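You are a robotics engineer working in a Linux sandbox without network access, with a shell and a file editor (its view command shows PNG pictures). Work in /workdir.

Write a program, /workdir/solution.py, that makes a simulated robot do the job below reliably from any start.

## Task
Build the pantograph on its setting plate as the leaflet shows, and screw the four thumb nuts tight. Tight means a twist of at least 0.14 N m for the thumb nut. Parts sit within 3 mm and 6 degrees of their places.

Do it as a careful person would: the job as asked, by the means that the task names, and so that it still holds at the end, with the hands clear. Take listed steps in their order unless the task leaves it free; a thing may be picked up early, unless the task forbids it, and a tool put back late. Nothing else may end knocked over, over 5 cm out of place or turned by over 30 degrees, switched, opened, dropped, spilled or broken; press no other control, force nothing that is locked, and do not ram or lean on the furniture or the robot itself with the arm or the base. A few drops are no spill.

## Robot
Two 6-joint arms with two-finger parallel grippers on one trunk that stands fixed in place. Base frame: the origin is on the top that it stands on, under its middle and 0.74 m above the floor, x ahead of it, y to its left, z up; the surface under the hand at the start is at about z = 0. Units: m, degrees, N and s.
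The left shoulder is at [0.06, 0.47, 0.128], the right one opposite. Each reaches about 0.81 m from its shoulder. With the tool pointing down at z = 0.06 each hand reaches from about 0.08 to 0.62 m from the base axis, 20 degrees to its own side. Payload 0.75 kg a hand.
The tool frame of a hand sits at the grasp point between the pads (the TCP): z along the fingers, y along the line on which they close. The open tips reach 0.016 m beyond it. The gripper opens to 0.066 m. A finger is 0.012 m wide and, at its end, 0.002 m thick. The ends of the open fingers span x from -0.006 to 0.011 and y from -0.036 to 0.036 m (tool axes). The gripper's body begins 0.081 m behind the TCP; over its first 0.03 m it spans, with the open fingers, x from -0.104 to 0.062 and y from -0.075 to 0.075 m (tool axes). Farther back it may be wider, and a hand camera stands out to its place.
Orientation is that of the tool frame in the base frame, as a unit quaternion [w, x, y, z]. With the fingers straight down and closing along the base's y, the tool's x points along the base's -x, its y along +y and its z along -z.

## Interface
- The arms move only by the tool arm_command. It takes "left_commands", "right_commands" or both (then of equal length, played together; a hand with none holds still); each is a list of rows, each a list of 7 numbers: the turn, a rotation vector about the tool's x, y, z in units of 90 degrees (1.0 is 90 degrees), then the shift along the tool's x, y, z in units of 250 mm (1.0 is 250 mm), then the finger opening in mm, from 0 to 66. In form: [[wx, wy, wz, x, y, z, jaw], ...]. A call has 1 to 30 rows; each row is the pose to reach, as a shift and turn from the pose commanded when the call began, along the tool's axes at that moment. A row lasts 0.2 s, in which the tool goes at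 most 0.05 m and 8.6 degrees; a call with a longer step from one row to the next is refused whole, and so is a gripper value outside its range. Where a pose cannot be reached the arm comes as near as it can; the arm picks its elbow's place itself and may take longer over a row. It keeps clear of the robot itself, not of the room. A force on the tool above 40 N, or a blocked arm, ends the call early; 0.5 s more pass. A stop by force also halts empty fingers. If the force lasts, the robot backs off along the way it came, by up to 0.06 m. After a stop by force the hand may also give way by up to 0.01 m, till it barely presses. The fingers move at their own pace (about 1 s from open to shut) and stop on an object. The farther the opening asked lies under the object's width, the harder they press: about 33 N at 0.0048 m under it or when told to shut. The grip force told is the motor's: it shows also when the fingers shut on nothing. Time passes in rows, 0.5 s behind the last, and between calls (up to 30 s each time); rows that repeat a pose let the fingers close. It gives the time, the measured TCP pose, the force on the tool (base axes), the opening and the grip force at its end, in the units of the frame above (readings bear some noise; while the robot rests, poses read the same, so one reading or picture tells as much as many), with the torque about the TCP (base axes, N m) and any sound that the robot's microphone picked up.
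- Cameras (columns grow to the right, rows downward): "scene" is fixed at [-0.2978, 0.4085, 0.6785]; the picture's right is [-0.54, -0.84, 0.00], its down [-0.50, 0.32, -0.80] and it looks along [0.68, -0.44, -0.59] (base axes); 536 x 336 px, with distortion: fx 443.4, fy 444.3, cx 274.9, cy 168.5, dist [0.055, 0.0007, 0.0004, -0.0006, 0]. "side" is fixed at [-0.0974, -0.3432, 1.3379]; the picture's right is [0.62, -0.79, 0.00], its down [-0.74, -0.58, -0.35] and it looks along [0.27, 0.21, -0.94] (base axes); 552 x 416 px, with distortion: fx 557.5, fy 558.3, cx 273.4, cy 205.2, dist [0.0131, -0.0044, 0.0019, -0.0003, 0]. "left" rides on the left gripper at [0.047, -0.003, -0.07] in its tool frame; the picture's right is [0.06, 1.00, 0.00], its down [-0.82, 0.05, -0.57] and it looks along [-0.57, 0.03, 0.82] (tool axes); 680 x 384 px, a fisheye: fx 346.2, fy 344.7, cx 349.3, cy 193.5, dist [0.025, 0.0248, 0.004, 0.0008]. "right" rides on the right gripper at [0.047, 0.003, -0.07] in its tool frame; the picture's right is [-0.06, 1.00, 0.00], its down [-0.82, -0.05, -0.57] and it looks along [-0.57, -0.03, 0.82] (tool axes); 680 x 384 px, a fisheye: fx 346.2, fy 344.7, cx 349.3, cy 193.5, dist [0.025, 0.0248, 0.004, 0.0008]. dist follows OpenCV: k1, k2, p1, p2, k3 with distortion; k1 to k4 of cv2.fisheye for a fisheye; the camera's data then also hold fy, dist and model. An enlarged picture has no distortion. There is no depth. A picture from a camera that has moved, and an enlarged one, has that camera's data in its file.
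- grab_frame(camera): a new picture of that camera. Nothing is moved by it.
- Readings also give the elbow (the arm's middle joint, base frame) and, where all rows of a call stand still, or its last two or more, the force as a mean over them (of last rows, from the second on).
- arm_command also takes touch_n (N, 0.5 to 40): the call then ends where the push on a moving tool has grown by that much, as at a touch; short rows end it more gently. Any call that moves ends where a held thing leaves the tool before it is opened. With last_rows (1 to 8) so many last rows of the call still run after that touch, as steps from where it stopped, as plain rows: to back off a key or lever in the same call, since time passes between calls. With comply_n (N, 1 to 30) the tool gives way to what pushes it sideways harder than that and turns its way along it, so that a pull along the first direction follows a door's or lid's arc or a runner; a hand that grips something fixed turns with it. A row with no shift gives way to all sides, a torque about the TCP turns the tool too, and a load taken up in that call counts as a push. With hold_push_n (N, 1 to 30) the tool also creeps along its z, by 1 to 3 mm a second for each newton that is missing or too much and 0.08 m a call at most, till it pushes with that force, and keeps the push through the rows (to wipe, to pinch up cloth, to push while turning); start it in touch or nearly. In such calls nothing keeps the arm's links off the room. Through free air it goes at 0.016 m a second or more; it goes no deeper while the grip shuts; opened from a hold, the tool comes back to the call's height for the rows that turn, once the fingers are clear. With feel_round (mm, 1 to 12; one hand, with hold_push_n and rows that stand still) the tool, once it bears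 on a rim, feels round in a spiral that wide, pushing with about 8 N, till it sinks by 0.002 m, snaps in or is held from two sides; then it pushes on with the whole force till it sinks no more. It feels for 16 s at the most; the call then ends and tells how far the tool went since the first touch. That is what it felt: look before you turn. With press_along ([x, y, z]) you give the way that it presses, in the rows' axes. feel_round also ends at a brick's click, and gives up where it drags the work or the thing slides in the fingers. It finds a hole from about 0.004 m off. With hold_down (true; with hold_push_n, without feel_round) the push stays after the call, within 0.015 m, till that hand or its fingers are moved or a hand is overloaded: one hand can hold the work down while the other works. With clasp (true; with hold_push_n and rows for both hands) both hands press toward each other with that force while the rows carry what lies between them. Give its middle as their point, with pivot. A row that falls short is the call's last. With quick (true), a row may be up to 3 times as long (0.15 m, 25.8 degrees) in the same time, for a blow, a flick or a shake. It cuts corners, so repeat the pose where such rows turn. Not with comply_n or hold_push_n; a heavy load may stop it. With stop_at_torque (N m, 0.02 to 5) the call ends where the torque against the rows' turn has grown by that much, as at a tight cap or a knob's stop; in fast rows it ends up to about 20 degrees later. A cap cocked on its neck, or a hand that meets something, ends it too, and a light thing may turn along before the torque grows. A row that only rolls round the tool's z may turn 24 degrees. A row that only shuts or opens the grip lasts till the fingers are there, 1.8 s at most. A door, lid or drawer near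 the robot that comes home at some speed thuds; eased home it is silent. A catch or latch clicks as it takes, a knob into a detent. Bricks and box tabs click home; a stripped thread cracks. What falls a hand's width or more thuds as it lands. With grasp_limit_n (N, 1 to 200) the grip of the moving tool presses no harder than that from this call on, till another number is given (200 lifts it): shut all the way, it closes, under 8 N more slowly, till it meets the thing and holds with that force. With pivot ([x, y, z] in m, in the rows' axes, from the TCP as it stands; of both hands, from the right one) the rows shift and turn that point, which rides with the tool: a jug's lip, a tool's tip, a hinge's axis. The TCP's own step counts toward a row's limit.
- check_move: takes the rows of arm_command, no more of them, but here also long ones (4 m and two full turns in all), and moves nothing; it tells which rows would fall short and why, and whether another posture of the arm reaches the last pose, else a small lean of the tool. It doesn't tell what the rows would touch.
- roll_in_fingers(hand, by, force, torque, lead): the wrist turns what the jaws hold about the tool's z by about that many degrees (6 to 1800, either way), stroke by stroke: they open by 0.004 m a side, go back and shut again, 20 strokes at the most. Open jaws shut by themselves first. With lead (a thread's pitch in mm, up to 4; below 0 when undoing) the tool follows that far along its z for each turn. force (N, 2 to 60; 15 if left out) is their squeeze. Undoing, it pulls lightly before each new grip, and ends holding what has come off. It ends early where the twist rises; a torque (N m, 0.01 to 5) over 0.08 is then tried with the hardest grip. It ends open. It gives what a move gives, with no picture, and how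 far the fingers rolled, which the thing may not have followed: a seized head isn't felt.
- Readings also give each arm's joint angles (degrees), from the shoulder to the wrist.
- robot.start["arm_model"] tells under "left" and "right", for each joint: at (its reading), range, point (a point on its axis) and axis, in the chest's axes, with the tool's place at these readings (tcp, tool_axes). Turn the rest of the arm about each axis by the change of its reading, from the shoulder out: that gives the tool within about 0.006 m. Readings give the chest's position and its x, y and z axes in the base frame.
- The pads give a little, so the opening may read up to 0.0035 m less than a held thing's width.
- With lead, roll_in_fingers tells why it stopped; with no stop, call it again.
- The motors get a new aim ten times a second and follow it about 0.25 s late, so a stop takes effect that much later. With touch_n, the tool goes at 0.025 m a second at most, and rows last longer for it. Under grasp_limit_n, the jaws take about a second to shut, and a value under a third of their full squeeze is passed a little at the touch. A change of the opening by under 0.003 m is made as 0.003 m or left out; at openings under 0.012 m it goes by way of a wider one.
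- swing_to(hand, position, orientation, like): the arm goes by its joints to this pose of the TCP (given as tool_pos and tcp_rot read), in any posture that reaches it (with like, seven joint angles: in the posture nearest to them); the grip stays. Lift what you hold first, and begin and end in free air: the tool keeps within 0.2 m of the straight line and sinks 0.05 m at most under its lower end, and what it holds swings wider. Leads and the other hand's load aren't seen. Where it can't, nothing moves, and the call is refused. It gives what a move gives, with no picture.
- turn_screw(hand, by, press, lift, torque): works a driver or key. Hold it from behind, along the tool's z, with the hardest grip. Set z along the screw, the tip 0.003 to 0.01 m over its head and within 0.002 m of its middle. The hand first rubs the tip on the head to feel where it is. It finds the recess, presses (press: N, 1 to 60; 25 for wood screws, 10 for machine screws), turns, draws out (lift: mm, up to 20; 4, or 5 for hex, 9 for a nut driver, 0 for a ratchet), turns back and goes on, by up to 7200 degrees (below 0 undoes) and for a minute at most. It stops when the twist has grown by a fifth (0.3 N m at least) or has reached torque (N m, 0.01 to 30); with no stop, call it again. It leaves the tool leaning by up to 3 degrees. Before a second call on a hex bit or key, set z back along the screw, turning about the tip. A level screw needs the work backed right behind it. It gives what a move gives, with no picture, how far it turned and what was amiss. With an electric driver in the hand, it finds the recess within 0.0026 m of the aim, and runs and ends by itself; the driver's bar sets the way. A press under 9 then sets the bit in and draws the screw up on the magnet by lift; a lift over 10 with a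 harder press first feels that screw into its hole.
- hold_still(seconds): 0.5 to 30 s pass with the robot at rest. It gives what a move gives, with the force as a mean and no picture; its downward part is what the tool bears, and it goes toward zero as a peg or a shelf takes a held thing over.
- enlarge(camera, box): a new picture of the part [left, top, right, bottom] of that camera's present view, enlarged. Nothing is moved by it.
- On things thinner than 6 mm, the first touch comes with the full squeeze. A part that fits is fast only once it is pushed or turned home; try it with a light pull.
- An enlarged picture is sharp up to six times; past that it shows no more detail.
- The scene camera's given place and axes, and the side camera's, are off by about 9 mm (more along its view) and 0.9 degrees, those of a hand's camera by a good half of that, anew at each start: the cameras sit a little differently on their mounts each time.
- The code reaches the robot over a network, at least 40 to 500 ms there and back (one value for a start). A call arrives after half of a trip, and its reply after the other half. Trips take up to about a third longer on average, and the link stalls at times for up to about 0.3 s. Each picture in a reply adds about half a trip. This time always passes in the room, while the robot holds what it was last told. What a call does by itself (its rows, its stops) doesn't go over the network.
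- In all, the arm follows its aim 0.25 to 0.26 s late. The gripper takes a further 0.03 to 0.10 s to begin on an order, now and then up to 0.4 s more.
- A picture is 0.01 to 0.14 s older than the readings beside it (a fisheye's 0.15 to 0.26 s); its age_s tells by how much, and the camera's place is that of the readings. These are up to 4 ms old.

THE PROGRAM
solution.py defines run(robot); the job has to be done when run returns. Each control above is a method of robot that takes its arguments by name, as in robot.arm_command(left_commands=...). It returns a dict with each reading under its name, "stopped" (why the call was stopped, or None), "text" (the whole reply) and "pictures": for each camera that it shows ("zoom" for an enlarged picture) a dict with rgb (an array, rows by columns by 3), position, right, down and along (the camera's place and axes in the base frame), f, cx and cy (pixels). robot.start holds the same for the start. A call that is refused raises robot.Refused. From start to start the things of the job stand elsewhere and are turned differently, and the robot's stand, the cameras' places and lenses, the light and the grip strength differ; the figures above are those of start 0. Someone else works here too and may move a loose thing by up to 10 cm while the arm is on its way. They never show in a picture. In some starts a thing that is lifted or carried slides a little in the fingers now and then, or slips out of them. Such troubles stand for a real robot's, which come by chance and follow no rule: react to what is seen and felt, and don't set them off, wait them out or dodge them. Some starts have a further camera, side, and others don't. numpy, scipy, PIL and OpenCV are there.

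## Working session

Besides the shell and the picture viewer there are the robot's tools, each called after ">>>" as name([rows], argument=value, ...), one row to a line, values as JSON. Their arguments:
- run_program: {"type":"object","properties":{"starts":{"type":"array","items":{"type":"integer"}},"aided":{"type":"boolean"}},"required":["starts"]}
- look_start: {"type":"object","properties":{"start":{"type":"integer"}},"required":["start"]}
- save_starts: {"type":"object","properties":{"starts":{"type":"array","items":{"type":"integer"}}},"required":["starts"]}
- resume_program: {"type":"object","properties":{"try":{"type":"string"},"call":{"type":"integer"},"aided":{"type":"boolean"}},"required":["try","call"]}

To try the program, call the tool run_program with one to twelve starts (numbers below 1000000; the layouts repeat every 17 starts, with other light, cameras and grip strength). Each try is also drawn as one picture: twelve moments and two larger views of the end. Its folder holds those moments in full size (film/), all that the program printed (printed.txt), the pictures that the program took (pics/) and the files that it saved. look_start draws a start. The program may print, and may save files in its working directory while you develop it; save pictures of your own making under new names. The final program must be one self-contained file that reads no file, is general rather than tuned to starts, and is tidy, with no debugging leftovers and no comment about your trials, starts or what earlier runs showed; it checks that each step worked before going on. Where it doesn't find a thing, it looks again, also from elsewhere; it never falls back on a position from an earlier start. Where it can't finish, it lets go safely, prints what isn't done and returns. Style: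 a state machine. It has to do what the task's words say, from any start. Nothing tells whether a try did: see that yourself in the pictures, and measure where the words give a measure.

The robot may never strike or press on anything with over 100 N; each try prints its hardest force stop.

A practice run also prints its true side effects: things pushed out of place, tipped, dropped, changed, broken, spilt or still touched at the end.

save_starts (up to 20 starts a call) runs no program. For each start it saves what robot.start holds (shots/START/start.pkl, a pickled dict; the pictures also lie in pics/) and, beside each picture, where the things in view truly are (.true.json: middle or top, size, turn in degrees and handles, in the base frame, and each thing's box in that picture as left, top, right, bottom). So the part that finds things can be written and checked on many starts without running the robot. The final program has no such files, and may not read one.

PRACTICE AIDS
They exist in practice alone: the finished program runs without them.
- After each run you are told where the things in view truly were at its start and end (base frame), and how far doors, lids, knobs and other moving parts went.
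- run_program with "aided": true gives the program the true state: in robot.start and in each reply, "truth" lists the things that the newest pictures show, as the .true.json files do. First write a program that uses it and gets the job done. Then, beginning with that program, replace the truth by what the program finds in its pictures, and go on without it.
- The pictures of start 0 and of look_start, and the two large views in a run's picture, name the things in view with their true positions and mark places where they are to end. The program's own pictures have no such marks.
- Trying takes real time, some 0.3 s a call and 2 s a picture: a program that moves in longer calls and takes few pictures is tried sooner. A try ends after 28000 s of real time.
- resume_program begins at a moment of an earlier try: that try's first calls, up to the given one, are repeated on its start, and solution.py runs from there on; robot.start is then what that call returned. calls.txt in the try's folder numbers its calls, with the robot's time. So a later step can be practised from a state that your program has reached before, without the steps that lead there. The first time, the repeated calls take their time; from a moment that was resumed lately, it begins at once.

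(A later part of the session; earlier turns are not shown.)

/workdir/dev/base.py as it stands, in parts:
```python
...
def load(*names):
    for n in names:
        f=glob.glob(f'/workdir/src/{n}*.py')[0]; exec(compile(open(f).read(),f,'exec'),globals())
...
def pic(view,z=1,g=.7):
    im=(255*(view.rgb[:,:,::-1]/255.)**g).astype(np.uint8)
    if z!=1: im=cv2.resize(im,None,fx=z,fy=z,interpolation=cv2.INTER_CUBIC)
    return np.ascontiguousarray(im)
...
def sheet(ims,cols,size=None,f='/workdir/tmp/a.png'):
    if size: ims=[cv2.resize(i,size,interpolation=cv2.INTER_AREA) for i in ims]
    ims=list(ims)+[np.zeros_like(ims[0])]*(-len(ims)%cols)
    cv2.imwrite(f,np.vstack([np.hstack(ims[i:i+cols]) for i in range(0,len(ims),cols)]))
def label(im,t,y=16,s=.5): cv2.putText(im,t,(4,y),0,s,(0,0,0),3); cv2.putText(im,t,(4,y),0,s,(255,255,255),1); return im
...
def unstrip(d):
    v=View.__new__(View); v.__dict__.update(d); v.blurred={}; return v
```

```bash
cd /workdir && cat src/s00* src/s10* src/s20*
```

```text
import cv2
import numpy as np
from scipy.optimize import least_squares
from scipy.spatial.transform import Rotation
# ---------------------------------------------------------------- geometry
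# Poses are 4 x 4 matrices; most helpers also take stacks of them.

MM = 0.001
UP = np.array([0.0, 0.0, 1.0])


def pose(R=np.eye(3), p=(0, 0, 0)):
    R, p = np.asarray(R, float), np.asarray(p, float)
    T = np.zeros(np.broadcast_shapes(R.shape[:-2], p.shape[:-1]) + (4, 4))
    T[..., :3, :3], T[..., :3, 3], T[..., 3, 3] = R, p, 1
    return T


def shift(x=0.0, y=0.0, z=0.0):
    return pose(p=np.stack(np.broadcast_arrays(x, y, z), -1))


def inverse(T):
    R = np.swapaxes(T[..., :3, :3], -1, -2)
    return pose(R, -(R @ T[..., :3, 3:])[..., 0])


def apply(T, points):
    points = np.asarray(points, float)
    origin = T[..., :3, 3] if points.ndim == 1 else T[..., None, :3, 3]
    return points @ np.swapaxes(T[..., :3, :3], -1, -2) + origin


def rotation(vector):
    vector = np.asarray(vector, float)
    return Rotation.from_rotvec(vector.reshape(-1, 3)).as_matrix().reshape(vector.shape + (3,))


def rotvec(R):
    return Rotation.from_matrix(R.reshape(-1, 3, 3)).as_rotvec().reshape(R.shape[:-1])


def turn(axis, degrees):
    """Pose that turns about the x, y or z axis."""
    return pose(rotation(np.radians(degrees)[..., None] * np.eye(3)["xyz".index(axis)]))


def twist(x):
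    """Pose from a rotation vector and a shift."""
    return pose(rotation(x[..., :3]), x[..., 3:])


def untwist(T):
    return np.concatenate([rotvec(T[..., :3, :3]), T[..., :3, 3]], -1)


def adjoint(T):
    """Carries small twists from the frame T into the frame that T is given in."""
    R = T[:3, :3]
    return np.block([[R, np.zeros((3, 3))], [np.cross(T[:3, 3], R.T).T, R]])


def spread(degrees, millimetres):
    """Six standard deviations of a twist."""
    return np.r_[np.radians(degrees) * np.ones(3), np.array(millimetres) * MM * np.ones(3)]


def length(v):
    return np.linalg.norm(v, axis=-1)


def unit(v):
    return v / np.maximum(length(v), 1e-12)[..., None]


def angle_between(a, b):
    return np.degrees(np.arccos(np.clip((unit(a) * unit(b)).sum(-1), -1, 1)))


def heading(v):
    return np.degrees(np.arctan2(v[..., 1], v[..., 0]))


def wrap(degrees, period=360.0):
    return (degrees + period / 2) % period - period / 2


def turn_onto(a, b):
    """The least rotation that takes direction a to direction b."""
    axis = np.cross(unit(a), unit(b) + [1e-9, 2e-9, 0])
    return rotation(unit(axis) * np.radians(angle_between(a, b))[..., None])


def raised(T, dz):
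    return shift(z=dz) @ T


def blend(A, B, shares):
    """The poses that lie these shares of the way from A to B."""
    return A @ twist(np.asarray(shares)[..., None] * untwist(inverse(A) @ B))


def distance(A, B):
    """Shift (m) and turn (degrees) between two poses."""
    x = untwist(inverse(A) @ B)
    return length(x[..., 3:]), np.degrees(length(x[..., :3]))


def hand_down(point, yaw, pitch=0.0, sway=0.0):
    """Tool pose, fingers down; at yaw 0 the camera looks along x, and pitch turns it downward."""
    return pose(p=point) @ turn("z", yaw) @ turn("x", sway) @ turn("y", 180 + np.asarray(pitch))
# ---------------------------------------------------------------- pictures and edge fitting

# How an edge shows: the step in (log R, log G, log B) from outside to inside.
ANY = (0.0, 0.0, 0.0)
LIGHTER = (0.58, 0.58, 0.58)
DARKER = (-0.58, -0.58, -0.58)
BLACKER = (-0.3, -0.5, -0.8)
YELLOWER = (0.7, 0.2, -0.9)
STROKE = (9.0, 9.0, 9.0)  # a thin dark line instead of a step


class View:
    """One picture with its lens and its camera's pose."""

    def __init__(self, picture, camera):
        self.rgb = picture["rgb"]
        self.size = np.array(self.rgb.shape[1::-1])
        self.pose = camera
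        self.f = np.array([picture["f"], picture.get("fy", picture["f"])])
        self.c = np.array([picture["cx"], picture["cy"]])
        self.fisheye = picture.get("model") == "fisheye"
        self.k = np.array(picture.get("dist", np.zeros(4)), float)
        self.hidden = np.zeros(self.rgb.shape[:2], np.uint8)
        self.blurred = {}

    def bend(self, theta):
        t2 = theta * theta
        k = self.k
        return theta * (1 + t2 * (k[0] + t2 * (k[1] + t2 * (k[2] + t2 * k[3]))))

    def project(self, points):
        P = (points - self.pose[:3, 3]) @ self.pose[:3, :3]
        if self.fisheye:
            r = np.hypot(P[..., 0], P[..., 1]) + 1e-12
            theta = np.minimum(np.arctan2(r, P[..., 2]), 1.6)
            return P[..., :2] * (self.bend(theta) / r)[..., None] * self.f + self.c
        return P[..., :2] / np.maximum(P[..., 2:], 1e-3) * self.f + self.c

    def rays(self, uv):
        m = (np.asarray(uv, float) - self.c) / self.f
        d = length(m) + 1e-12
        table = np.linspace(0, 1.6, 800)
        theta = np.interp(d, self.bend(table), table) if self.fisheye else np.arctan(d)
        ray = np.concatenate([m * (np.sin(theta) / d)[..., None], np.cos(theta)[..., None]], -1)
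        return ray @ self.pose[:3, :3].T

    def on_level(self, uv, z):
        """Where the sight lines through these pixel places come down to the height z."""
        rays = self.rays(uv)
        return self.pose[:3, 3] + rays * (z - self.pose[2, 3]) / np.minimum(rays[..., 2:], -1e-3)

    def hide(self, outline, margin):
        """Mask what lies behind a closed outline in space."""
        shares = np.linspace(0, 1, 12, endpoint=False)[:, None, None]
        dense = (outline + shares * (np.roll(outline, -1, 0) - outline)).transpose(1, 0, 2)
        polygon = np.rint(np.clip(self.project(dense.reshape(-1, 3)), -2e4, 2e4)).astype(np.int32)
        cv2.fillPoly(self.hidden, [polygon], 1)
        cv2.polylines(self.hidden, [polygon], True, 1, max(1, int(2 * margin * self.f[0])))

    def log_colour(self, sigma):
        sigma = max(sigma, 0.6)
        if sigma not in self.blurred:
            smooth = cv2.GaussianBlur(self.rgb.astype(np.float32), (0, 0), sigma)
            self.blurred[sigma] = np.log(smooth + 20.0)
        return self.blurred[sigma]

    def shows(self, uv, border=2):
        """Which pixel places lie inside the picture and are not behind a finger."""
        inside = ((uv > border) & (uv < self.size - 1 - border)).all(-1)
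        ij = np.clip(np.rint(uv), 0, self.size - 1).astype(int)
        return inside & (self.hidden[ij[..., 1], ij[..., 0]] == 0)


def pixels(view, mrad):
    return max(round(mrad * view.f[0] / 500) / 2, 1.0)


def sample(image, uv):
    """Bilinear samples at a 2-D array of pixel places."""
    uv = uv.astype(np.float32)
    return cv2.remap(image, uv[..., 0], uv[..., 1], cv2.INTER_LINEAR,
                     borderMode=cv2.BORDER_REPLICATE)


class Shape:
    """A rigid thing of boxes and upright cylinders, with rims and strokes on its faces.

    edges() gives rows of: point, tangent, direction to the inside, look.
    """

    def __init__(self, step):
        self.step = step
        self.boxes, self.cylinders, self.marks = [], [], []

    def box(self, low, high, look, crease=ANY):
        self.boxes.append((np.array(low, float) * MM, np.array(high, float) * MM, look, crease))

    def cylinder(self, x, y, z0, z1, r, look, crease=ANY):
        self.cylinders.append((np.array([x, y, z0, z1, r]) * MM, look, crease))

    def line(self, a, b, inside, look, step=None):
        count = max(2, int(round(np.linalg.norm(b - a) / (step or self.step))))
        rows = np.empty((count, 12))
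        rows[:, :3] = a + (np.arange(count)[:, None] + 0.5) / count * (b - a)
        rows[:, 3:] = np.r_[unit(b - a), inside, look]
        return rows

    def circle(self, x, y, z, r, look):
        count = max(16, int(round(2 * np.pi * r / self.step)))
        a = (np.arange(count) + 0.5) * 2 * np.pi / count
        out = np.stack([np.cos(a), np.sin(a), 0 * a], 1)
        return np.hstack([[x, y, z] + r * out, np.cross(UP, out), -out, np.tile(look, (count, 1))])

    def mark_line(self, a, b, inside, look, step=None, facing=1):
        rows = self.line(np.array(a) * MM, np.array(b) * MM, inside, look, step)
        self.marks.append((rows, facing))

    def mark_circle(self, x, y, z, r, look, facing=1):
        self.marks.append((self.circle(x * MM, y * MM, z * MM, r * MM, look), facing))

    def box_edges(self, eye, low, high, look, crease):
        ends = (low, high)
        for along, i, j in ((0, 1, 2), (1, 0, 2), (2, 0, 1)):
            for si, sj in ((0, 0), (0, 1), (1, 0), (1, 1)):
                a = low.copy()
                a[i], a[j] = ends[si][i], ends[sj][j]
                sees_i = (eye[i] - a[i]) * (2 * si - 1) > 0
                sees_j = (eye[j] - a[j]) * (2 * sj - 1) > 0
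                style = crease if sees_i and sees_j else look
                if (sees_i or sees_j) and style is not None:
                    b = a.copy()
                    b[along] = high[along]
                    inside = np.zeros(3)
                    inside[i], inside[j] = 1 - 2 * si, 1 - 2 * sj
                    yield self.line(a, b, inside, style)

    def cylinder_edges(self, eye, size, look, crease):
        x, y, z0, z1, r = size
        if look is None:
            return
        for z, sign in ((z0, -1), (z1, 1)):
            rows = self.circle(x, y, z, r, look)
            sees_side = ((rows[:, :3] - eye) * rows[:, 6:9]).sum(1) > 0
            rows[:, 8] = -sign
            if (eye[2] - z) * sign <= 0:
                yield rows[sees_side]
            elif crease is None:
                yield rows[~sees_side]
            else:
                rows[sees_side, 9:] = crease
                yield rows
        away = np.hypot(eye[0] - x, eye[1] - y)
        if away > r * 1.05:
            middle = np.arctan2(eye[1] - y, eye[0] - x)
            for a in middle + np.arccos(r / away) * np.array([-1, 1]):
                out = np.array([np.cos(a), np.sin(a), 0])
                yield self.line([x, y, z0] + r * out, [x, y, z1] + r * out, -out, look)

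    def edges(self, eye):
        parts = [rows for rows, facing in self.marks if (eye[2] - rows[0, 2]) * facing > 0]
        for box in self.boxes:
            parts.extend(self.box_edges(eye, *box))
        for cylinder in self.cylinders:
            parts.extend(self.cylinder_edges(eye, *cylinder))
        rows = np.vstack(parts)
        return rows[~self.covers(rows[:, :3], eye, -0.1 * MM)]

    def covers(self, points, eye, grow):
        """Which sight lines from the points to the eye pass through this shape."""
        d = eye - points
        d = np.where(np.abs(d) < 1e-9, 1e-9, d)
        hit = np.zeros(len(points), bool)
        for low, high, _, _ in self.boxes:
            a, b = (low - grow - points) / d, (high + grow - points) / d
            hit |= np.maximum(np.minimum(a, b).max(1), 0) < np.minimum(np.maximum(a, b).min(1), 1)
        for (x, y, z0, z1, r), _, _ in self.cylinders:
            a, b = (z0 - grow - points[:, 2]) / d[:, 2], (z1 + grow - points[:, 2]) / d[:, 2]
            first, last = np.maximum(np.minimum(a, b), 0), np.minimum(np.maximum(a, b), 1)
            flat = points[:, :2] - [x, y]
            s = -(flat * d[:, :2]).sum(1) / (d[:, :2] ** 2).sum(1)
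            nearest = flat + np.clip(s, first, np.maximum(first, last))[:, None] * d[:, :2]
            hit |= (first < last) & (np.linalg.norm(nearest, axis=1) < r + grow)
        return hit

    def gap(self, points):
        """How far points lie outside this shape (below zero: inside)."""
        gaps = [np.maximum(low - points, points - high) for low, high, _, _ in self.boxes]
        for (x, y, z0, z1, r), _, _ in self.cylinders:
            gaps.append(np.stack([length(points[..., :2] - [x, y]) - r,
                                  np.maximum(z0 - points[..., 2], points[..., 2] - z1)], -1))
        return np.min([length(np.maximum(d, 0)) + np.minimum(d.max(-1), 0) for d in gaps], 0)


def visible_edges(view, shape, T, others=()):
    """Edge samples of a shape at T that other (shape, pose, margin) triples leave free."""
    eye = view.pose[:3, 3]
    rows = shape.edges(apply(inverse(T), eye))
    for other, place, margin in others:
        back = inverse(place)
        rows = rows[~other.covers(apply(back @ T, rows[:, :3]), apply(back, eye), margin)]
    return rows


def project_edges(view, T, rows):
    """Pixel places and inward picture normals of edge samples; T may be a stack of poses."""
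    uv = view.project(apply(T, rows[:, :3]))
    along = unit(view.project(apply(T, rows[:, :3] + 1e-4 * rows[:, 3:6])) - uv)
    inward = view.project(apply(T, rows[:, :3] + 1e-4 * rows[:, 6:9])) - uv
    normal = np.stack([-along[..., 1], along[..., 0]], -1)
    return uv, normal * np.where((inward * normal).sum(-1) < 0, -1, 1)[..., None]


def edge_strength(outer, middle, inner, look):
    """How strongly log colours across an edge show the look that it should have."""
    step = inner - outer
    signed = (step * look).sum(-1)
    stroke = 1.7 * (np.minimum(inner, outer) - middle).sum(-1)
    plain = np.linalg.norm(step, axis=-1)
    return np.where(look[..., 0] == STROKE[0], stroke, np.where(look.any(-1), signed, plain))


def score_poses(view, poses, rows, scale, full=0.25):
    """Mean edge support, 0 to 1, of each pose at a blur of scale pixels."""
    image = view.log_colour(0.7 * scale)
    scores = []
    for i in range(0, len(poses), 500):
        uv, normal = project_edges(view, poses[i:i + 500], rows)
        colours = [sample(image, uv + k * 1.3 * scale * normal) for k in (-1, 0, 1)]
        support = np.tanh(np.maximum(edge_strength(*colours, rows[None, :, 9:]), 0) / full)
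        scores.append(np.where(view.shows(uv), support, 0.15).mean(1))
    return np.concatenate(scores)


def match_edges(view, T, rows, scale):
    """Look along each sample's normal for its edge: rows, normal, offset (px), strength."""
    uv, normal = project_edges(view, T, rows)
    keep = view.shows(uv) & view.shows(uv + 3 * scale * normal) & view.shows(uv - 3 * scale * normal)
    rows, uv, normal = rows[keep], uv[keep], normal[keep]
    if not len(rows):
        return rows, normal, np.zeros(0), np.zeros(0)
    image = view.log_colour(0.7 * scale)
    k = np.arange(-13, 14) * 0.5 * scale
    across = uv[:, None] + k[None, :, None] * normal[:, None]
    side = 1.2 * scale * normal[:, None, ::-1] * [1, -1]
    profile = (sample(image, across) + sample(image, across + side) + sample(image, across - side)) / 3
    look = rows[:, None, 9:]
    strength = np.where(look[..., 0] == STROKE[0],
                        edge_strength(profile[:, :-10], profile[:, 5:-5], profile[:, 10:], look),
                        edge_strength(profile[:, 3:-7], profile[:, 5:-5], profile[:, 7:-3], look))
    k = k[5:-5]
    a, b, c = strength[:, :-2], strength[:, 1:-1], strength[:, 2:]
    liking = np.sqrt(np.maximum(b, 0)) * np.exp(-0.5 * (k[1:-1] / (2.8 * scale)) ** 2)
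    liking *= (b >= a) & (b >= c)
    n, best = np.arange(len(rows)), liking.argmax(1)
    linear = np.exp(profile).sum(-1)
    slope = np.where(look[..., 0] == STROKE[0], -linear[:, 5:-5], np.abs(linear[:, 7:-3] - linear[:, 3:-7]))
    offset = k[best + 1] + 0.5 * scale * peak_offset(a[n, best], b[n, best], c[n, best])
    # The log picture shifts a blurred edge to its dark side; the linear one does not.
    near = np.clip(best[:, None] + 1 + np.arange(-2, 3), 1, len(k) - 2)
    top = near[n, slope[n[:, None], near].argmax(1)]
    sharp = (slope[n, top] >= np.maximum(slope[n, top - 1], slope[n, top + 1])) & \
        (slope[n, top] > 0.6 * b[n, best] * linear[n, top + 5] / 1.73)
    exact = k[top] + 0.5 * scale * peak_offset(slope[n, top - 1], slope[n, top], slope[n, top + 1])
    return rows, normal, np.where(sharp, exact, offset), np.where(liking[n, best] > 0, b[n, best], 0)


def peak_offset(a, b, c):
    return np.clip(0.5 * (a - c) / np.minimum(a - 2 * b + c, -1e-6), -0.5, 0.5)


class Fit:
    """A fitted pose with its support (share of edges found) and its information matrix."""

    def __init__(self, T, support, count, information):
        self.T, self.support, self.count, self.information = T, support, count, information


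def fit_shape(views, shape, T, scales, others=(), prior=None, faint=0.06):
    """Refine the pose T of a shape on one or more pictures.

    scales are blurs in milliradians, coarse to fine; prior is (pose, frame in it, six sigmas).
    """
    information, found = np.zeros((6, 6)), np.zeros(0)
    for mrad in scales:
        J, r, w, tolerance = [], [], [], []
        for view in views:
            scale = pixels(view, mrad)
            rows = visible_edges(view, shape, T, others)
            seen, normal, offset, strength = match_edges(view, T, rows, scale)
            P = apply(T, seen[:, :3])
            uv = view.project(P)
            slope = np.stack([((view.project(P + 1e-5 * e) - uv) * normal).sum(1) / 1e-5
                              for e in T[:3, :3].T], 1)
            J.append(np.hstack([np.cross(seen[:, :3], slope), slope]))
            r.append(offset)
            w.append(np.clip(strength / faint - 0.7, 0, 1))
            tolerance.append(np.full(len(seen), scale))
        J, r, w, tolerance = np.vstack(J), np.concatenate(r), np.concatenate(w), np.concatenate(tolerance)
        if w.sum() < 8:
            return Fit(T, 0.0, len(r), np.zeros((6, 6)))
        A, b = prior_terms(T, prior)
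        x = np.zeros(6)
        for width in (3.0, 2.0, 1.2, 0.8, 0.6, 0.6):
            weight = w / (1 + ((r - J @ x) / (width * tolerance)) ** 2) ** 2 / tolerance ** 2
            information = J.T @ (J * weight[:, None])
            x = np.linalg.solve(information + A, J.T @ (weight * r) + b)
        T = T @ twist(x)
        found = w * (np.abs(r - J @ x) < 1.0 * tolerance)
    return Fit(T, found.mean(), len(found), information)


def prior_terms(T, prior):
    damping = np.diag(spread(30, 50) ** -2)
    if prior is None:
        return damping, np.zeros(6)
    expected, frame, sigmas = prior
    steps = twist(1e-5 * np.vstack([np.zeros(6), np.eye(6)]))
    errors = untwist(inverse(expected @ frame) @ T @ steps @ frame) / sigmas
    J = (errors[1:] - errors[0]).T / 1e-5
    return J.T @ J + damping, -J.T @ errors[0]


def scatter(T, frame, sigmas, count):
    """T itself and random poses round it, turned and shifted in the axes of a frame."""
    x = np.random.default_rng(count).normal(size=(count, 6)) * sigmas
    x[0] = 0
    return frame @ twist(x) @ inverse(frame) @ T


def best_pose(view, shape, poses, mrad, others=()):
    """The one of these nearby poses whose outline the picture bears out best."""
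    rows = visible_edges(view, shape, poses[0], others)
    rows = rows[rows[:, 9] != STROKE[0]]
    rows = rows[::len(rows) // 150 + 1]
    return poses[score_poses(view, poses, rows, pixels(view, mrad)).argmax()]
```

```bash
cd /workdir && cat src/s30* src/s40*
```

```text
# ---------------------------------------------------------------- the kit, in millimetres
# All places are given in the plate's frame: origin in the middle of its top, x away from the
# robot, y to the left.

TABLE, BOARD = -19 * MM, -10 * MM
WALL = -0.65
JOINTS = {"pivot": (-83.85, 150), "A": (0, 75), "B": (83.85, 0), "C": (0, -75),
          "D": (-83.85, 0), "pencil": (-83.85, -150)}
POCKETS = "ABCD"


def plate_shape():
    shape = Shape(5 * MM)
    shape.box((-110, -175, -10), (110, 175, 0), LIGHTER)
    for name in POCKETS:
        for dx, dy in ((1, 0), (-1, 0), (0, 1), (0, -1)):
            middle = np.r_[JOINTS[name], 0] + 11.5 * np.array([dx, dy, 0])
            half = 10.4 * np.array([-dy, dx, 0])
            shape.mark_line(middle - half, middle + half, (-dx, -dy, 0), DARKER, 3 * MM)
    for ends in (("pivot", "A"), "AB", "BC", ("C", "pencil"), "AD", "DC"):
        a, b = (np.r_[JOINTS[name], 0.0] for name in ends)
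        along = unit(b - a)
        shape.mark_line(a + 24 * along, b - 24 * along, np.cross(UP, along), STROKE, 2 * MM)
    shape.cylinder(*JOINTS["pivot"], 0, 10, 12, None)
    shape.cylinder(*JOINTS["pivot"], 10, 22, 3.5, None)
    return shape


def board_shape():
    shape = Shape(5 * MM)
    shape.box((-150, -410, -19), (150, 410, -10), None, None)
    for x in (-40, 40):
        shape.box((x - 7, 215, -10), (x + 7, 400, 12), None, None)
    return shape


def post_shape():
    shape = Shape(1.5 * MM)
    shape.box((-11, -11, 0), (11, 11, 16), BLACKER)
    shape.cylinder(0, 0, 16, 27.7, 3.5, BLACKER, None)
    shape.cylinder(0, 0, 27.7, 37, 2.8, ANY, None)
    return shape


def nut_shape():
    shape = Shape(1.5 * MM)
    shape.cylinder(0, 0, 3.2, 11.2, 12.15, YELLOWER)
    shape.cylinder(0, 0, 0, 3.2, 5.5, YELLOWER)
    shape.mark_circle(0, 0, 11.2, 2.92, DARKER)
    shape.mark_circle(0, 0, 0, 2.92, DARKER, facing=-1)
    return shape


PLATE, BOARD_AND_RAILS = plate_shape(), board_shape()

# A finger as the hand camera sees it, in the tool frame, with y counted from its pad outward.
FINGER = np.array([(-28.4, 7.2, -60), (-12.2, 2.84, -14), (-1.65, -0.13, 16), (8.25, -0.13, 16),
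                   (8.25, 1.88, 16), (14.4, 14.8, -14), (18.7, 23.8, -35), (20.5, 60, -35),
                   (-40, 60, -60)])


def finger_outline(opening, side):
    return (FINGER * MM + [0, opening / 2, 0]) * [1, side, 1]


def fingers_shape(opening):
    shape = Shape(1.5 * MM)
    for side in (-1, 1):
        corners = finger_outline(opening, side) / MM
        for i, j, inside in ((1, 2, (0.3, side, 0)), (2, 3, (0, side, 0)), (4, 5, (-1, -0.3 * side, 0))):
            a, b = corners[i], corners[j]
            shape.mark_line(0.95 * a + 0.05 * b, 0.05 * a + 0.95 * b, inside, DARKER,
                            length(b - a) / 20 * MM, facing=-1)
    return shape


def hand_points(opening):
    """Points on the fingers, the gripper's body and its camera, in the tool frame."""
    points = []
    for back in (0, 6, 12, 20, 30, 42, 55, 75):
        thick = min(2 + 0.43 * back, 24) if back < 50 else 38
        for x in np.linspace(-1.7 - 0.35 * back, 8.3 + 0.2 * back, 3):
            points += [(x, side * (opening / MM / 2 + y), 16 - back) for side in (-1, 1) for y in (0, thick)]
    for z in (-81, -115):
        points += [(x, y, z) for x in (-40, 0, 30) for y in (-75, -40, 0, 40, 75)]
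        points += [(x, y, z) for x in (-104, -75, 62) for y in (-40, 0, 40)]
    points += [(x, y, z) for x in (-40, 40) for y in (-50, 50) for z in (-170, -230)]
    points += [(x, y, z) for x, z in ((35, -64), (66, -68)) for y in (-22, 22)]
    return np.array(points) * MM
# ---------------------------------------------------------------- the arms


class Mishap(Exception):
    """A step did not go as planned."""


class Chain:
    """Kinematics in degrees: heading, shoulder dip, elbow bend, forearm roll, wrist bend, roll."""

    def __init__(self, model, chest):
        shoulder, elbow, wrist = np.array(model["point"])[[1, 3, 5]]
        self.shoulder = shoulder + chest
        self.links = length(np.diff([shoulder, elbow, wrist, model["tcp"]], axis=0))

    def forward(self, q):
        q = np.moveaxis(q, -1, 0)
        upper, fore, hand = shift(x=self.links)
        return (pose(p=self.shoulder) @ turn("z", q[0]) @ turn("y", q[1]) @ upper
                @ turn("y", q[2]) @ fore @ turn("x", q[3]) @ turn("y", q[4]) @ turn("x", q[5])
                @ hand @ turn("y", 90))

    def joints(self, T, least_bend=0.0):
        """Joint angles for tool poses; a wrist that is out of reach is drawn in on its level."""
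        a, b, c = self.links
        wrist = T[..., :3, 3] - c * T[..., :3, 2] - self.shoulder
        longest = a * a + b * b + 2 * a * b * np.cos(np.radians(least_bend))
        h = wrist[..., 2]
        r = np.minimum(length(wrist[..., :2]), np.sqrt(np.maximum(longest - h * h, 0)))
        bend = np.arccos(np.clip((r * r + h * h - a * a - b * b) / (2 * a * b), -1, 1))
        dip = -np.arctan2(h, r) - np.arctan2(b * np.sin(bend), a + b * np.cos(bend))
        q = [heading(wrist), np.degrees(dip), np.degrees(bend)]
        W = inverse(turn("z", q[0]) @ turn("y", q[1] + q[2])) @ T @ turn("y", -90)
        rest = [np.arctan2(W[..., 1, 0], -W[..., 2, 0]), np.arccos(np.clip(W[..., 0, 0], -1, 1)),
                np.arctan2(W[..., 0, 1], W[..., 0, 2])]
        return np.stack(q + list(np.degrees(rest)), -1)


class Calibration:
    """Where an arm's tool and camera truly are, learnt from sightings of the plate and fingers.

    The unknowns are the joints' offsets, the camera's mount and the robot's place by the plate.
    """

    USUAL_BASE = shift(-0.34, 0, TABLE)
    DOUBT = np.r_[np.full(6, 2.5), spread(0.6, 6), spread((0.05, 0.05, 30), (200, 200, 0.5))]

    def __init__(self, chain, mount):
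        self.chain, self.given_mount = chain, mount
        self.x = np.zeros(18)
        self.sightings = {"plate": [], "fingers": []}

    def base(self):
        return twist(self.x[12:]) @ self.USUAL_BASE

    def mount(self):
        return self.given_mount @ twist(self.x[6:12])

    def tool(self, q):
        return self.base() @ self.chain.forward(q + self.x[:6])

    def joints(self, T, least_bend=0.0):
        return self.chain.joints(inverse(self.base()) @ T, least_bend) - self.x[:6]

    def add(self, kind, q, view, fit):
        camera = inverse(fit.T) @ view.pose
        information = adjoint(camera).T @ (fit.information + np.eye(6)) @ adjoint(camera)
        covariance = np.linalg.inv(information) + np.diag(spread(0.08, 0.2) ** 2)
        self.sightings[kind].append((q, camera, np.linalg.cholesky(np.linalg.inv(covariance)).T))
        stacks = {kind: [np.array(column) for column in zip(*rows)]
                  for kind, rows in self.sightings.items() if rows}

        def misfit(x):
            self.x = x
            terms = [x / self.DOUBT]
            for kind, (q, camera, weight) in stacks.items():
                expected = self.tool(q) @ self.mount() if kind == "plate" else self.mount()
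                terms.append((weight @ untwist(inverse(camera) @ expected)[..., None]).ravel())
            return np.concatenate(terms)

        self.x = least_squares(misfit, self.x, x_scale=self.DOUBT, loss="soft_l1", f_scale=2,
                               ftol=1e-4, max_nfev=40).x


class Arm:
    """One arm. Poses are true ones in the plate's frame; only the aim is in the robot's terms."""

    LEAST_BEND, WIDEST = 10.0, 0.0655
    LIMITS = np.array([(-150, 150), (-170, -12), (11, 160), (-120, 120), (14, 121), (-168, 168)])

    def __init__(self, robot, name):
        self.robot, self.name = robot, name
        start = robot.start
        self.chain = Chain(start["arm_model"][name], start["chest position"])
        self.take(start)
        self.jaw = min(self.width, self.WIDEST)
        picture = start["pictures"][name]
        U, _, Vt = np.linalg.svd(np.array([picture[k] for k in ("right", "down", "along")]).T)
        mount = inverse(self.chain.forward(self.q)) @ pose(U @ Vt, picture["position"])
        self.calibration = Calibration(self.chain, mount)
        self.lens = View(picture, np.eye(4))
        self.guess_aim()

    @property
    def tool(self):
        return self.calibration.tool(self.q)

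    def take(self, reply):
        w, x, y, z = reply[self.name + "_tcp_rot"]
        R = Rotation.from_quat([x, y, z, w]).as_matrix()
        self.q = self.chain.joints(pose(R, reply[self.name + "_tool_pos"]))
        self.width = reply[self.name + "_grip_width"]
        return reply

    def strain(self, T):
        """A cost for holding tool poses that grows toward the joints' limits; inf beyond them."""
        q = self.calibration.joints(T)
        spare = np.minimum(q - self.LIMITS[:, 0], self.LIMITS[:, 1] - q) / [10, 5, 16, 50, 12, 30]
        spare = np.concatenate([spare, self.elbow_gap(q)[..., None] / 0.02 - 0.6], -1)
        cost = (np.clip(1 - spare, 0, 1) ** 2).sum(-1) + 0.2 * (q[..., 5] / 168) ** 2
        return np.where(spare.min(-1) < 0, np.inf, cost)

    def elbow_gap(self, q):
        """How far the back of the elbow is from the wall."""
        q = q + self.calibration.x[:6]
        upper = (self.calibration.base() @ pose(p=self.chain.shoulder)
                 @ turn("z", q[..., 0]) @ turn("y", q[..., 1]))
        return apply(upper, [(0.32, -0.045, 0.088), (0.32, 0.045, 0.088)])[..., 1].min(-1) - WALL

    def joints_for(self, T):
        """Joint angles for a tool pose, or for the nearest one that the arm can take."""
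        q = self.calibration.joints(T, self.LEAST_BEND)
        return np.clip(q, self.LIMITS[:, 0] - 2, self.LIMITS[:, 1] + 2)

    def lag(self, q):
        """How far the aim must lead each joint: for its sag, and either way for its friction."""
        load = 3.5 + 10 * length(apply(self.chain.forward(q), [0, 0, -0.2])[:2] - self.chain.shoulder[:2])
        return (np.array([0.03, 0.1 - 0.146 * load, -0.42, 0, 0, 0]),
                np.array([0.08, 0.22 + 0.05 * load, 0.3, 0.15, 0.15, 0.15]))

    def guess_aim(self):
        self.aim = self.chain.forward(self.q + self.lag(self.q)[0])

    def play(self, aims, **options):
        """Send the aim through these poses, in as many rows and calls as that takes."""
        steps = [self.aim]
        for aim in aims:
            far, turned = distance(steps[-1], aim)
            count = int(max(far / 0.04, turned / 7)) + 1
            steps.extend(blend(steps[-1], aim, np.arange(1, count + 1) / count))
        for first in range(1, len(steps), 16):
            part = np.array(steps[first:first + 16])
            x = untwist(inverse(self.aim) @ part)
            rows = np.c_[x[:, :3] / (np.pi / 2), x[:, 3:] / 0.25, np.full(len(x), self.jaw / MM)]
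            reply = self.take(self.robot.arm_command(**{self.name + "_commands": rows.tolist()}, **options))
            self.aim = part[-1]
            if reply["stopped"]:
                self.guess_aim()
                raise Mishap(f"the {self.name} arm stopped: {reply['stopped']}")

    def follow(self, path):
        """Lead the joints along a path of angles."""
        sag, band = self.lag(self.q)
        way = np.clip((self.chain.joints(self.aim) - self.q - sag) / band, -1, 1)
        aims = []
        for before, q in zip([self.q, *path], path):
            way = np.clip(way + (q - before) / 0.3, -1, 1)
            sag, band = self.lag(q)
            aims.append(self.chain.forward(q + sag + way * band))
        self.play(aims + aims[-1:])
        if np.abs(self.chain.joints(self.aim)[:3] - self.q[:3] - sag[:3]).max() > 1.8:
            self.guess_aim()

    def joint_path(self, start, end):
        far = distance(self.chain.forward(start), self.chain.forward(end))[0]
        count = int(max(far / 0.03, np.abs(end - start).max() / 5.5)) + 1
        return start + (end - start) * np.arange(1, count + 1)[:, None] / count

    def swing(self, T):
        self.follow(self.joint_path(self.q, self.joints_for(T)))

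    def slide(self, T, step=0.015):
        """Go straight to a nearby pose."""
        count = int(distance(self.tool, T)[0] / step) + 1
        poses = blend(self.tool, T, np.arange(1, count + 1) / count)
        self.follow(self.joints_for(poses))

    def set_jaw(self, opening):
        self.jaw = opening
        self.play([self.aim] * 2)

    def look(self, points=None):
        """A picture from the hand, enlarged to show these points if any are given."""
        camera = self.tool @ self.calibration.mount()
        if points is None:
            picture = self.robot.grab_frame(camera=self.name)["pictures"][self.name]
        else:
            uv = self.lens.project(apply(inverse(camera), points))
            low, high = uv.min(0), uv.max(0)
            half = np.clip((high - low).max() / 2, 57, self.lens.size[1] / 2)
            middle = np.clip((low + high) / 2, half, self.lens.size - half)
            box = [int(value) for value in np.r_[middle - half, middle + half]]
            picture = self.robot.enlarge(camera=self.name, box=box)["pictures"]["zoom"]
        view = View(picture, camera)
        margin = 0.006 if self.calibration.sightings["fingers"] else 0.06
        for side in (-1, 1):
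            view.hide(apply(self.tool, finger_outline(self.width, side)), margin)
        return view
```

```bash
cd /workdir && cat src/s45* src/s60* dev/base.py dev/common.py dev/m4.py dev/layouts.py dev/dims.py
```

```text
# ---------------------------------------------------------------- finding the plate

# Tool places (x, y toward the arm's own side, z) with yaw, pitch and sway for calibrating an arm.
TOUR = ((-0.07, 0.04, 0.24, 0, 15, 0), (-0.12, 0.06, 0.11, -10, -12, 0),
        (-0.05, 0.23, 0.15, -80, -20, 0), (-0.04, 0.09, 0.13, -55, 10, 22),
        (0.02, 0.07, 0.13, -150, 15, 0), (-0.03, 0.04, 0.12, -70, 0, -22),
        (-0.03, 0.02, 0.14, 70, 15, 0), (-0.01, 0.04, 0.065, -20, 10, 0))


def tour_pose(arm, x, y, z, yaw, pitch, sway):
    side = 1 if arm.name == "left" else -1
    return hand_down((x, side * y, z), side * yaw, pitch, side * sway)


def sight_plate(arm, view, others=()):
    """Fit the plate in a picture and, if it is borne out, calibrate the arm further by it."""
    known = len(arm.calibration.sightings["plate"])
    starts = [np.eye(4)]
    if known == 0:
        starts = [best_pose(view, PLATE, scatter(shift(x, y), shift(x, y), spread((2, 2, 9), (30, 35, 8)), 2000), 30)
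                  for x in (-0.05, 0.05) for y in (-0.08, 0.0, 0.08)]
    fits = []
    for T in starts:
        if known < 4:
            T = best_pose(view, PLATE, scatter(T, view.pose, spread(2.5, 8), 2000), 20)
            T = best_pose(view, PLATE, scatter(T, view.pose, spread(1.0, 4), 1000), 10)
        fits.append(fit_shape([view], PLATE, T, (12, 12, 8, 6, 4, 3, 2, 2), others))
    fit = max(fits, key=lambda fit: fit.support * fit.count)
    if fit.support < 0.65 or fit.count < 60:
        return False
    arm.calibration.add("plate", arm.q, view, fit)
    return True


def sight_fingers(arm):
    """Fit the open fingers, seen against the plate, to learn how the camera sits to them."""
    shape = fingers_shape(arm.width)
    corners = np.vstack([finger_outline(arm.width + 0.016, side)[1:6] for side in (-1, 1)])
    view = arm.look(apply(arm.tool, corners))
    view.hidden[:] = 0
    T = best_pose(view, shape, scatter(arm.tool, arm.tool, spread(0.5, 2.5), 2000), 10)
    fit = fit_shape([view], shape, T, (8, 6, 4, 3, 2, 2), prior=(T, np.eye(4), spread(1.5, 5)))
    if fit.support > 0.7:
        arm.calibration.add("fingers", arm.q, view, fit)
    return fit.support > 0.7
# ---------------------------------------------------------------- free space

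def robot_shape():
    """The robot's pole and the feet of its arms, in the base frame."""
    shape = Shape(1.0)
    shape.cylinder(0, 0, 0, 800, 60, None)
    for y in (-470, 470):
        shape.cylinder(60, y, 0, 25, 100, None)
        shape.cylinder(60, y, 0, 170, 65, None)
    return shape


def leaflet_slab(half_width):
    """The leaning leaflet with its foot, in a frame that leans with it."""
    shape = Shape(1.0)
    shape.box((-12, -half_width, -30), (80, half_width, 300), None)
    return shape


def clearance(points, obstacles):
    """Least gap between each set of points and the table, the wall or the (shape, pose) obstacles."""
    gap = (points[..., 1:] - [WALL, TABLE]).min((-1, -2))
    for shape, T in obstacles:
        gap = np.minimum(gap, shape.gap(apply(inverse(T), points.reshape(-1, 3))).reshape(points.shape[:-1]).min(-1))
    return gap


def travel(arm, T, obstacles, load=np.zeros((0, 3)), height=0.1):
    """Take the tool up, across by its joints and down to T, on a way that clears everything."""
    points = np.vstack([hand_points(arm.width), load])
    end = arm.joints_for(T)
    ends = clearance(apply(np.array([arm.tool, T]), points), obstacles)
    ways = [[end]]
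    for level in (height, height + 0.05):
        up, over = (arm.joints_for(raised(P, max(level - P[2, 3], 0))) for P in (arm.tool, T))
        ways += [[up, over, end], [up, end], [over, end]]
        ways += [[up, (up + over) / 2 + draw * np.array([0, -1, 1.2, 0, -0.2, 0]), over, end] for draw in (10, 22)]
    for way in ways:
        path = np.vstack([arm.joint_path(a, b) for a, b in zip([arm.q, *way], way)])
        tools = arm.calibration.tool(path)
        gaps = clearance(apply(tools, points), obstacles)
        away = np.minimum(ends[0] + 0.3 * length(tools[:, :3, 3] - arm.tool[:3, 3]),
                          ends[1] + 0.3 * length(tools[:, :3, 3] - T[:3, 3]))
        if (gaps > np.minimum(0.03, away - 0.006)).all() and arm.elbow_gap(path[1:]).min(initial=1) > 0.006:
            return arm.follow(path)
    raise Mishap(f"no free way for the {arm.name} arm")


def viewpoints(arm, point, far, obstacles):
    """Tool poses from which the hand camera sees a point ahead of the fingers, with their costs."""
    yaw, pitch = (a.ravel() for a in np.meshgrid(np.arange(-180, 180, 20), (-30, -15, 0, 15, 30)))
    T = hand_down(np.zeros(3), yaw, pitch)
    sight = arm.calibration.mount()[:3, 3] + far * np.array([-0.31, 0, 0.95])
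    T[:, :3, 3] = point - apply(T, sight)
    cost = arm.strain(T) + (pitch / 40) ** 2
    free = np.isfinite(cost) & (clearance(apply(T, hand_points(arm.width)), obstacles) > 0.02)
    return T[free], cost[free] + length(arm.calibration.joints(T[free]) - arm.q) / 200
import numpy as np, cv2, glob, pickle, json, time, os, sys, copy
from scipy.spatial.transform import Rotation
from scipy.optimize import least_squares
np.set_printoptions(precision=2,suppress=True,linewidth=200)
def load(*names):
    for n in names:
        f=glob.glob(f'/workdir/src/{n}*.py')[0]; exec(compile(open(f).read(),f,'exec'),globals())
load(*[os.path.basename(f)[:3] for f in sorted(glob.glob('/workdir/src/s[0-8]*.py'))])
def pic(view,z=1,g=.7):
    im=(255*(view.rgb[:,:,::-1]/255.)**g).astype(np.uint8)
    if z!=1: im=cv2.resize(im,None,fx=z,fy=z,interpolation=cv2.INTER_CUBIC)
    return np.ascontiguousarray(im)
def draw(view,shape,T,others=(),im=None,col=(0,255,0),z=1,r=14):
    if im is None: im=pic(view,z)
    rows=visible_edges(view,shape,T,others); uv,n=project_edges(view,T,rows)
    for p,ok in zip(uv,view.shows(uv)):
        if ok: cv2.circle(im,tuple(int(round(((a+.5)*z-.5)*16)) for a in p),r,col,-1,cv2.LINE_AA,4)
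    return im
def sheet(ims,cols,size=None,f='/workdir/tmp/a.png'):
    if size: ims=[cv2.resize(i,size,interpolation=cv2.INTER_AREA) for i in ims]
    ims=list(ims)+[np.zeros_like(ims[0])]*(-len(ims)%cols)
    cv2.imwrite(f,np.vstack([np.hstack(ims[i:i+cols]) for i in range(0,len(ims),cols)]))
def label(im,t,y=16,s=.5): cv2.putText(im,t,(4,y),0,s,(0,0,0),3); cv2.putText(im,t,(4,y),0,s,(255,255,255),1); return im
class Fake:
    def __init__(s,n=0): s.start=pickle.load(open(f'/workdir/shots/{n}/start.pkl','rb'))
def unstrip(d):
    v=View.__new__(View); v.__dict__.update(d); v.blurred={}; return v
import pickle, time
np.set_printoptions(precision=2, suppress=True, linewidth=200)
def park(arm):
    s = 1 if arm.name == 'left' else -1
    arm.follow(arm.joint_path(arm.q, arm.chain.joints(hand_down((0.30, s * 0.50, 0.25), 0))))
def calibrate(arm, verbose=False):
    for stop in TOUR:
        arm.swing(tour_pose(arm, *stop)); before = arm.tool
        ok = sight_plate(arm, arm.look()); e = untwist(inverse(before) @ arm.tool)
        if verbose: print(arm.name, ok, np.degrees(e[:3]), e[3:] * 1e3, 'lag', arm.chain.joints(arm.aim) - arm.q, 'miss', (arm.tool[:3,3]-tour_pose(arm,*stop)[:3,3])*1e3)
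    x = arm.calibration.x.copy(); ok = sight_fingers(arm); d = arm.calibration.x - x
    print(arm.name, 'fingers', ok, len(arm.calibration.sightings['plate']), arm.calibration.x[:6], 'mount change', np.degrees(d[6:9]), arm.calibration.given_mount[:3,:3] @ d[9:12] * 1e3)
def aim_at(point, far, yaw, pitch, sway=0, angle=20):
    T = hand_down((0, 0, 0), yaw, pitch, sway); a = np.radians(angle)
    return pose(T[:3, :3], np.array(point) - apply(T, np.array([.048, 0, -.07]) + far * np.array([-np.sin(a), 0, np.cos(a)])))
def hop(arm, T, z=0.1):
    if arm.tool[2, 3] < z - .015: arm.swing(raised(arm.tool, z - arm.tool[2, 3]))
    if T[2, 3] < z - .015: arm.swing(raised(T, z - T[2, 3]))
    arm.swing(T)
def ball(p, r): return np.array(p) + r * np.vstack([np.eye(3), -np.eye(3)])
def strip(v): v.blurred = {}; return dict(v.__dict__)
import json, glob
def run(robot):
    t0=time.time(); arms = {n: Arm(robot, n) for n in ('left', 'right')}; log = []
    def look(a, tag, pts=None):
        v = Arm.look(a, pts); d = strip(v); d['rgb'] = cv2.imencode('.png', v.rgb)[1]; d['hidden'] = None
        log.append(dict(tag=tag, arm=a.name, q=a.q.copy(), width=a.width, view=d, truth=robot.last)); return v
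    class Rec:
        start = robot.start; last = None
        def __getattr__(s, n):
            def f(**k):
                r = getattr(real, n)(**k); s.last = r.get('truth'); return r
            return f
    real, robot = robot, Rec()
    for a in arms.values(): a.robot = robot; a.look = (lambda pts=None, a=a: look(a, 'cal', pts)); park(a)
    c = [t for t in real.start['truth'] if t['name'] == 'setting plate'][0]
    def layout(n):
        things=[]
        for f in glob.glob(f'/workdir/shots/{n}/pics/*.true.json'):
            for t in json.load(open(f))['things']:
                if not any(u['name']==t['name'] and u['centre']==t['centre'] for u in things): things.append(t)
        return things
    things = [th for th in map(layout, range(17)) if any(t['centre'] == c['centre'] for t in th)][0]
    W = inverse(shift(*c['centre'][:2], .019) @ turn('z', c['yaw'] + 90))
    lf = apply(W, [t for t in things if 'leaf' in t['name']][0]['centre'])
    obst = [(PLATE, np.eye(4)), (BOARD_AND_RAILS, np.eye(4)), (robot_shape(), W), (leaflet_slab(215), shift(lf[0] - .08, lf[1], TABLE) @ turn('y', 27))]
    tall = Shape(1.); tall.box((-150, 220, 0), (150, 400, 55), None); obst.append((tall, np.eye(4)))
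    a = arms['left']; calibrate(a)
    for x, y, z, yaw, pitch in ((0, .30, .20, -90, 20), (0, .33, .17, 0, 20), (0, .27, .17, 90, 20)):
        travel(a, hand_down((x, y, z), yaw, pitch), obst); look(a, 'bars')
    park(a)
    a = arms['right']; calibrate(a)
    for x, y, z, yaw, pitch in ((-.11, -.06, .20, 0, 22), (-.12, -.30, .22, 0, 22), (.07, -.32, .20, 0, 15), (-.17, -.27, .2, 150, -5)):
        travel(a, hand_down((x, y, z), yaw, pitch), obst); look(a, 'survey')
    parts = [t for t in things if 'post' in t['name'] or 'nut' in t['name']]
    for t in parts: obst.append((post_shape(), pose(p=apply(W, t['centre']) - [0, 0, .019])))
    for i, t in enumerate(parts):
        p = apply(W, t['centre']); first = None
        for k in range(2):
            Ts, cost = viewpoints(a, p, .19 if k == 0 else .15, obst)
            d = unit((Ts @ a.calibration.mount())[:, :3, 3] - p)
            if k: cost = cost + np.maximum(35 - angle_between(d, first), 0) / 8
            if not len(Ts): print('no view', t); break
            j = cost.argmin(); first = d[j]
            try: travel(a, Ts[j], obst)
            except Mishap as e: print(e, t); continue
            miss = distance(a.tool, Ts[j])
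            if miss[0] > .008: print('miss', miss, a.q, p)
            if k == 0:
                look(a, f'wide {i}')
                seen = [u for u in robot.last or [] if u['name'] == t['name']]
                if seen and not any(length(np.array(u['centre']) - t['centre']) < .004 for u in seen): print('moved?', t['name'], t['centre'], [u['centre'] for u in seen])
            look(a, f"part {i} {t['name'][-4:].strip()} {t['tilt']}", ball(p, .035))
    pickle.dump(dict(log=log, things=things, W=W, cal={n: a.calibration.__dict__ | {'chain': None} for n, a in arms.items()}), open('log.pkl', 'wb')); print(time.time()-t0)
    for n, a in arms.items(): print(n, untwist(inverse(W) @ a.calibration.base())[3:] * 1e3)
from base import *
def layout(n):
    things=[]
    for f in glob.glob(f'/workdir/shots/{n%17}/pics/*.true.json'):
        for t in json.load(open(f))['things']:
            if not any(u['name']==t['name'] and u['centre']==t['centre'] for u in things): things.append(t)
    p=[t for t in things if t['name']=='setting plate'][0]; W=inverse(shift(*p['centre'][:2],0.019)@turn('z',p['yaw']+90))
    for t in things: t['p']=apply(W,t['centre']); t['h']=wrap(t['yaw']-p['yaw']-90)
    return W,things
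if __name__=='__main__':
    im=np.full((700,1150,3),255,np.uint8); px=lambda p:(int(500-p[1]*1e3),int(330-p[0]*1e3))
    for n in range(17):
        W,th=layout(n); lf=[t for t in th if 'leaf' in t['name']][0]
        cv2.line(im,px(lf['p']+[-.0965,-.21,0]),px(lf['p']+[-.0965,.21,0]),(200,200,200))
        for s in(-.47,0,.47): cv2.circle(im,px(apply(W,(.06 if s else 0,s,0))),3,(0,0,0))
        for t in th:
            if 'post' in t['name'] or 'nut' in t['name']:
                cv2.putText(im,f"{n}{'/%d'%t['tilt'] if t['tilt'] else ''}",px(t['p']),0,.35,(0,0,0) if 'post' in t['name'] else (0,140,220)); cv2.circle(im,px(t['p']),2,(0,0,255),-1)
        print(n,sum('post' in t['name'] for t in th),sum('nut' in t['name'] for t in th),[(t['name'][-4:],t['tilt'],t['foot_top_z']) for t in th if t['tilt']])
    cv2.rectangle(im,px((.15,.41)),px((-.15,-.41)),(255,0,0)); cv2.rectangle(im,px((.11,.175)),px((-.11,-.175)),(255,0,0)); cv2.imwrite('../tmp/a.png',im)
from base import *
def fit_dims(make,p,views,T,scales=(4,3,2,1.5,1,1,1),sig=None,psig=spread(3,3),csig=.3*MM,others=()):
    """shared pose + per-view camera shift + dims"""
    p=np.array(p,float); p0=p.copy(); n=len(p); N=len(views); views=[copy.copy(v) for v in views]; acc=np.zeros(6+3*N)
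    for sc in scales:
        Js=[];rs=[];ws=[]
        for k,v in enumerate(views):
            S=make(p); rows=visible_edges(v,S,T,others); rows,nn,o,st=match_edges(v,T,rows,sc)
            uv=v.project(apply(T,rows[:,:3])); J=np.zeros((len(rows),n+6+3*N))
            for i in range(6): J[:,n+i]=((v.project(apply(T@twist(np.eye(6)[i]*1e-6),rows[:,:3]))-uv)*nn).sum(1)/1e-6
            for i in range(3): J[:,n+6+3*k+i]=((v.project(apply(T,rows[:,:3])-np.eye(3)[i]*1e-6)-uv)*nn).sum(1)/1e-6
            for i in range(n):
                r2=make(p+np.eye(n)[i]*1e-3).edges(apply(inverse(T),v.pose[:3,3]))
                d=np.linalg.norm(rows[:,None,:6]-r2[None,:,:6],axis=2); j=d.argmin(1); ok=d.min(1)<2e-3
                J[:,i]=np.where(ok,((v.project(apply(T,r2[j,:3]))-uv)*nn).sum(1)/1e-3,0)
            Js.append(J);rs.append(o);ws.append(np.clip(st/.06-.7,0,1))
        J=np.vstack(Js);r=np.concatenate(rs);w=np.concatenate(ws); x=np.zeros(J.shape[1])
        pr=np.r_[1/np.array(sig if sig is not None else [2.]*n)**2,psig**-2,np.full(3*N,csig**-2)]
        for width in(3,2,1,.7,.5):
            W=w/(1+((r-J@x)/(width*sc))**2)**2/sc**2; H=J.T@(J*W[:,None])+np.diag(pr); x=np.linalg.solve(H,J.T@(W*r)+pr*np.r_[p0-p,-acc])
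        p=p+x[:n]; acc+=x[n:]; T=T@twist(x[n:n+6])
        for k,v in enumerate(views): v.pose=shift(*x[n+6+3*k:n+9+3*k])@v.pose
    print('dims',p,'+-',np.sqrt(np.diag(np.linalg.inv(H)))[:n],'medres %.2f'%np.median(abs(r-J@x)),'pos',T[:3,3]*1e3,'rot',np.degrees(rotvec(T[:3,:3])),'cams',acc[6:]*1e3)
    return p,T,views
```

```bash
cd /workdir/dev && cat >> base.py <<'EOF'
def dataset(path):
    d=pickle.load(open(f'/workdir/runs/{path}/log.pkl','rb'))
    for e in d['log']:
        v=unstrip(e['view']); v.rgb=cv2.imdecode(v.rgb,1); v.hidden=np.zeros(v.rgb.shape[:2],np.uint8); e['v']=v
    return d
EOF
cat > a3.py <<'EOF'
from base import *
d=dataset(sys.argv[1]); key=sys.argv[2]
es=[e for e in d['log'] if e['tag'].startswith(key)]
print([(e['tag'],e['v'].rgb.shape) for e in es])
ims=[label(pic(e['v']),e['tag']) for e in es]
if key=='part': sheet(ims,4,(400,400))
else: sheet(ims,2,(680,384))
EOF
python3 a3.py 010_start52 part
```

```text
[('part 0 post 0', (680, 680, 3)), ('part 0 post 0', (680, 680, 3)), ('part 1 post 90', (680, 680, 3)), ('part 1 post 90', (680, 680, 3)), ('part 2 post 0', (680, 680, 3)), ('part 2 post 0', (680, 680, 3)), ('part 3 post 0', (680, 680, 3)), ('part 3 post 0', (680, 680, 3)), ('part 4 nut 43', (680, 680, 3)), ('part 4 nut 43', (680, 680, 3)), ('part 5 nut 0', (680, 680, 3)), ('part 5 nut 0', (680, 680, 3)), ('part 6 nut 0', (680, 680, 3)), ('part 6 nut 0', (680, 680, 3)), ('part 7 nut 0', (680, 680, 3)), ('part 7 nut 0', (680, 680, 3))]
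```

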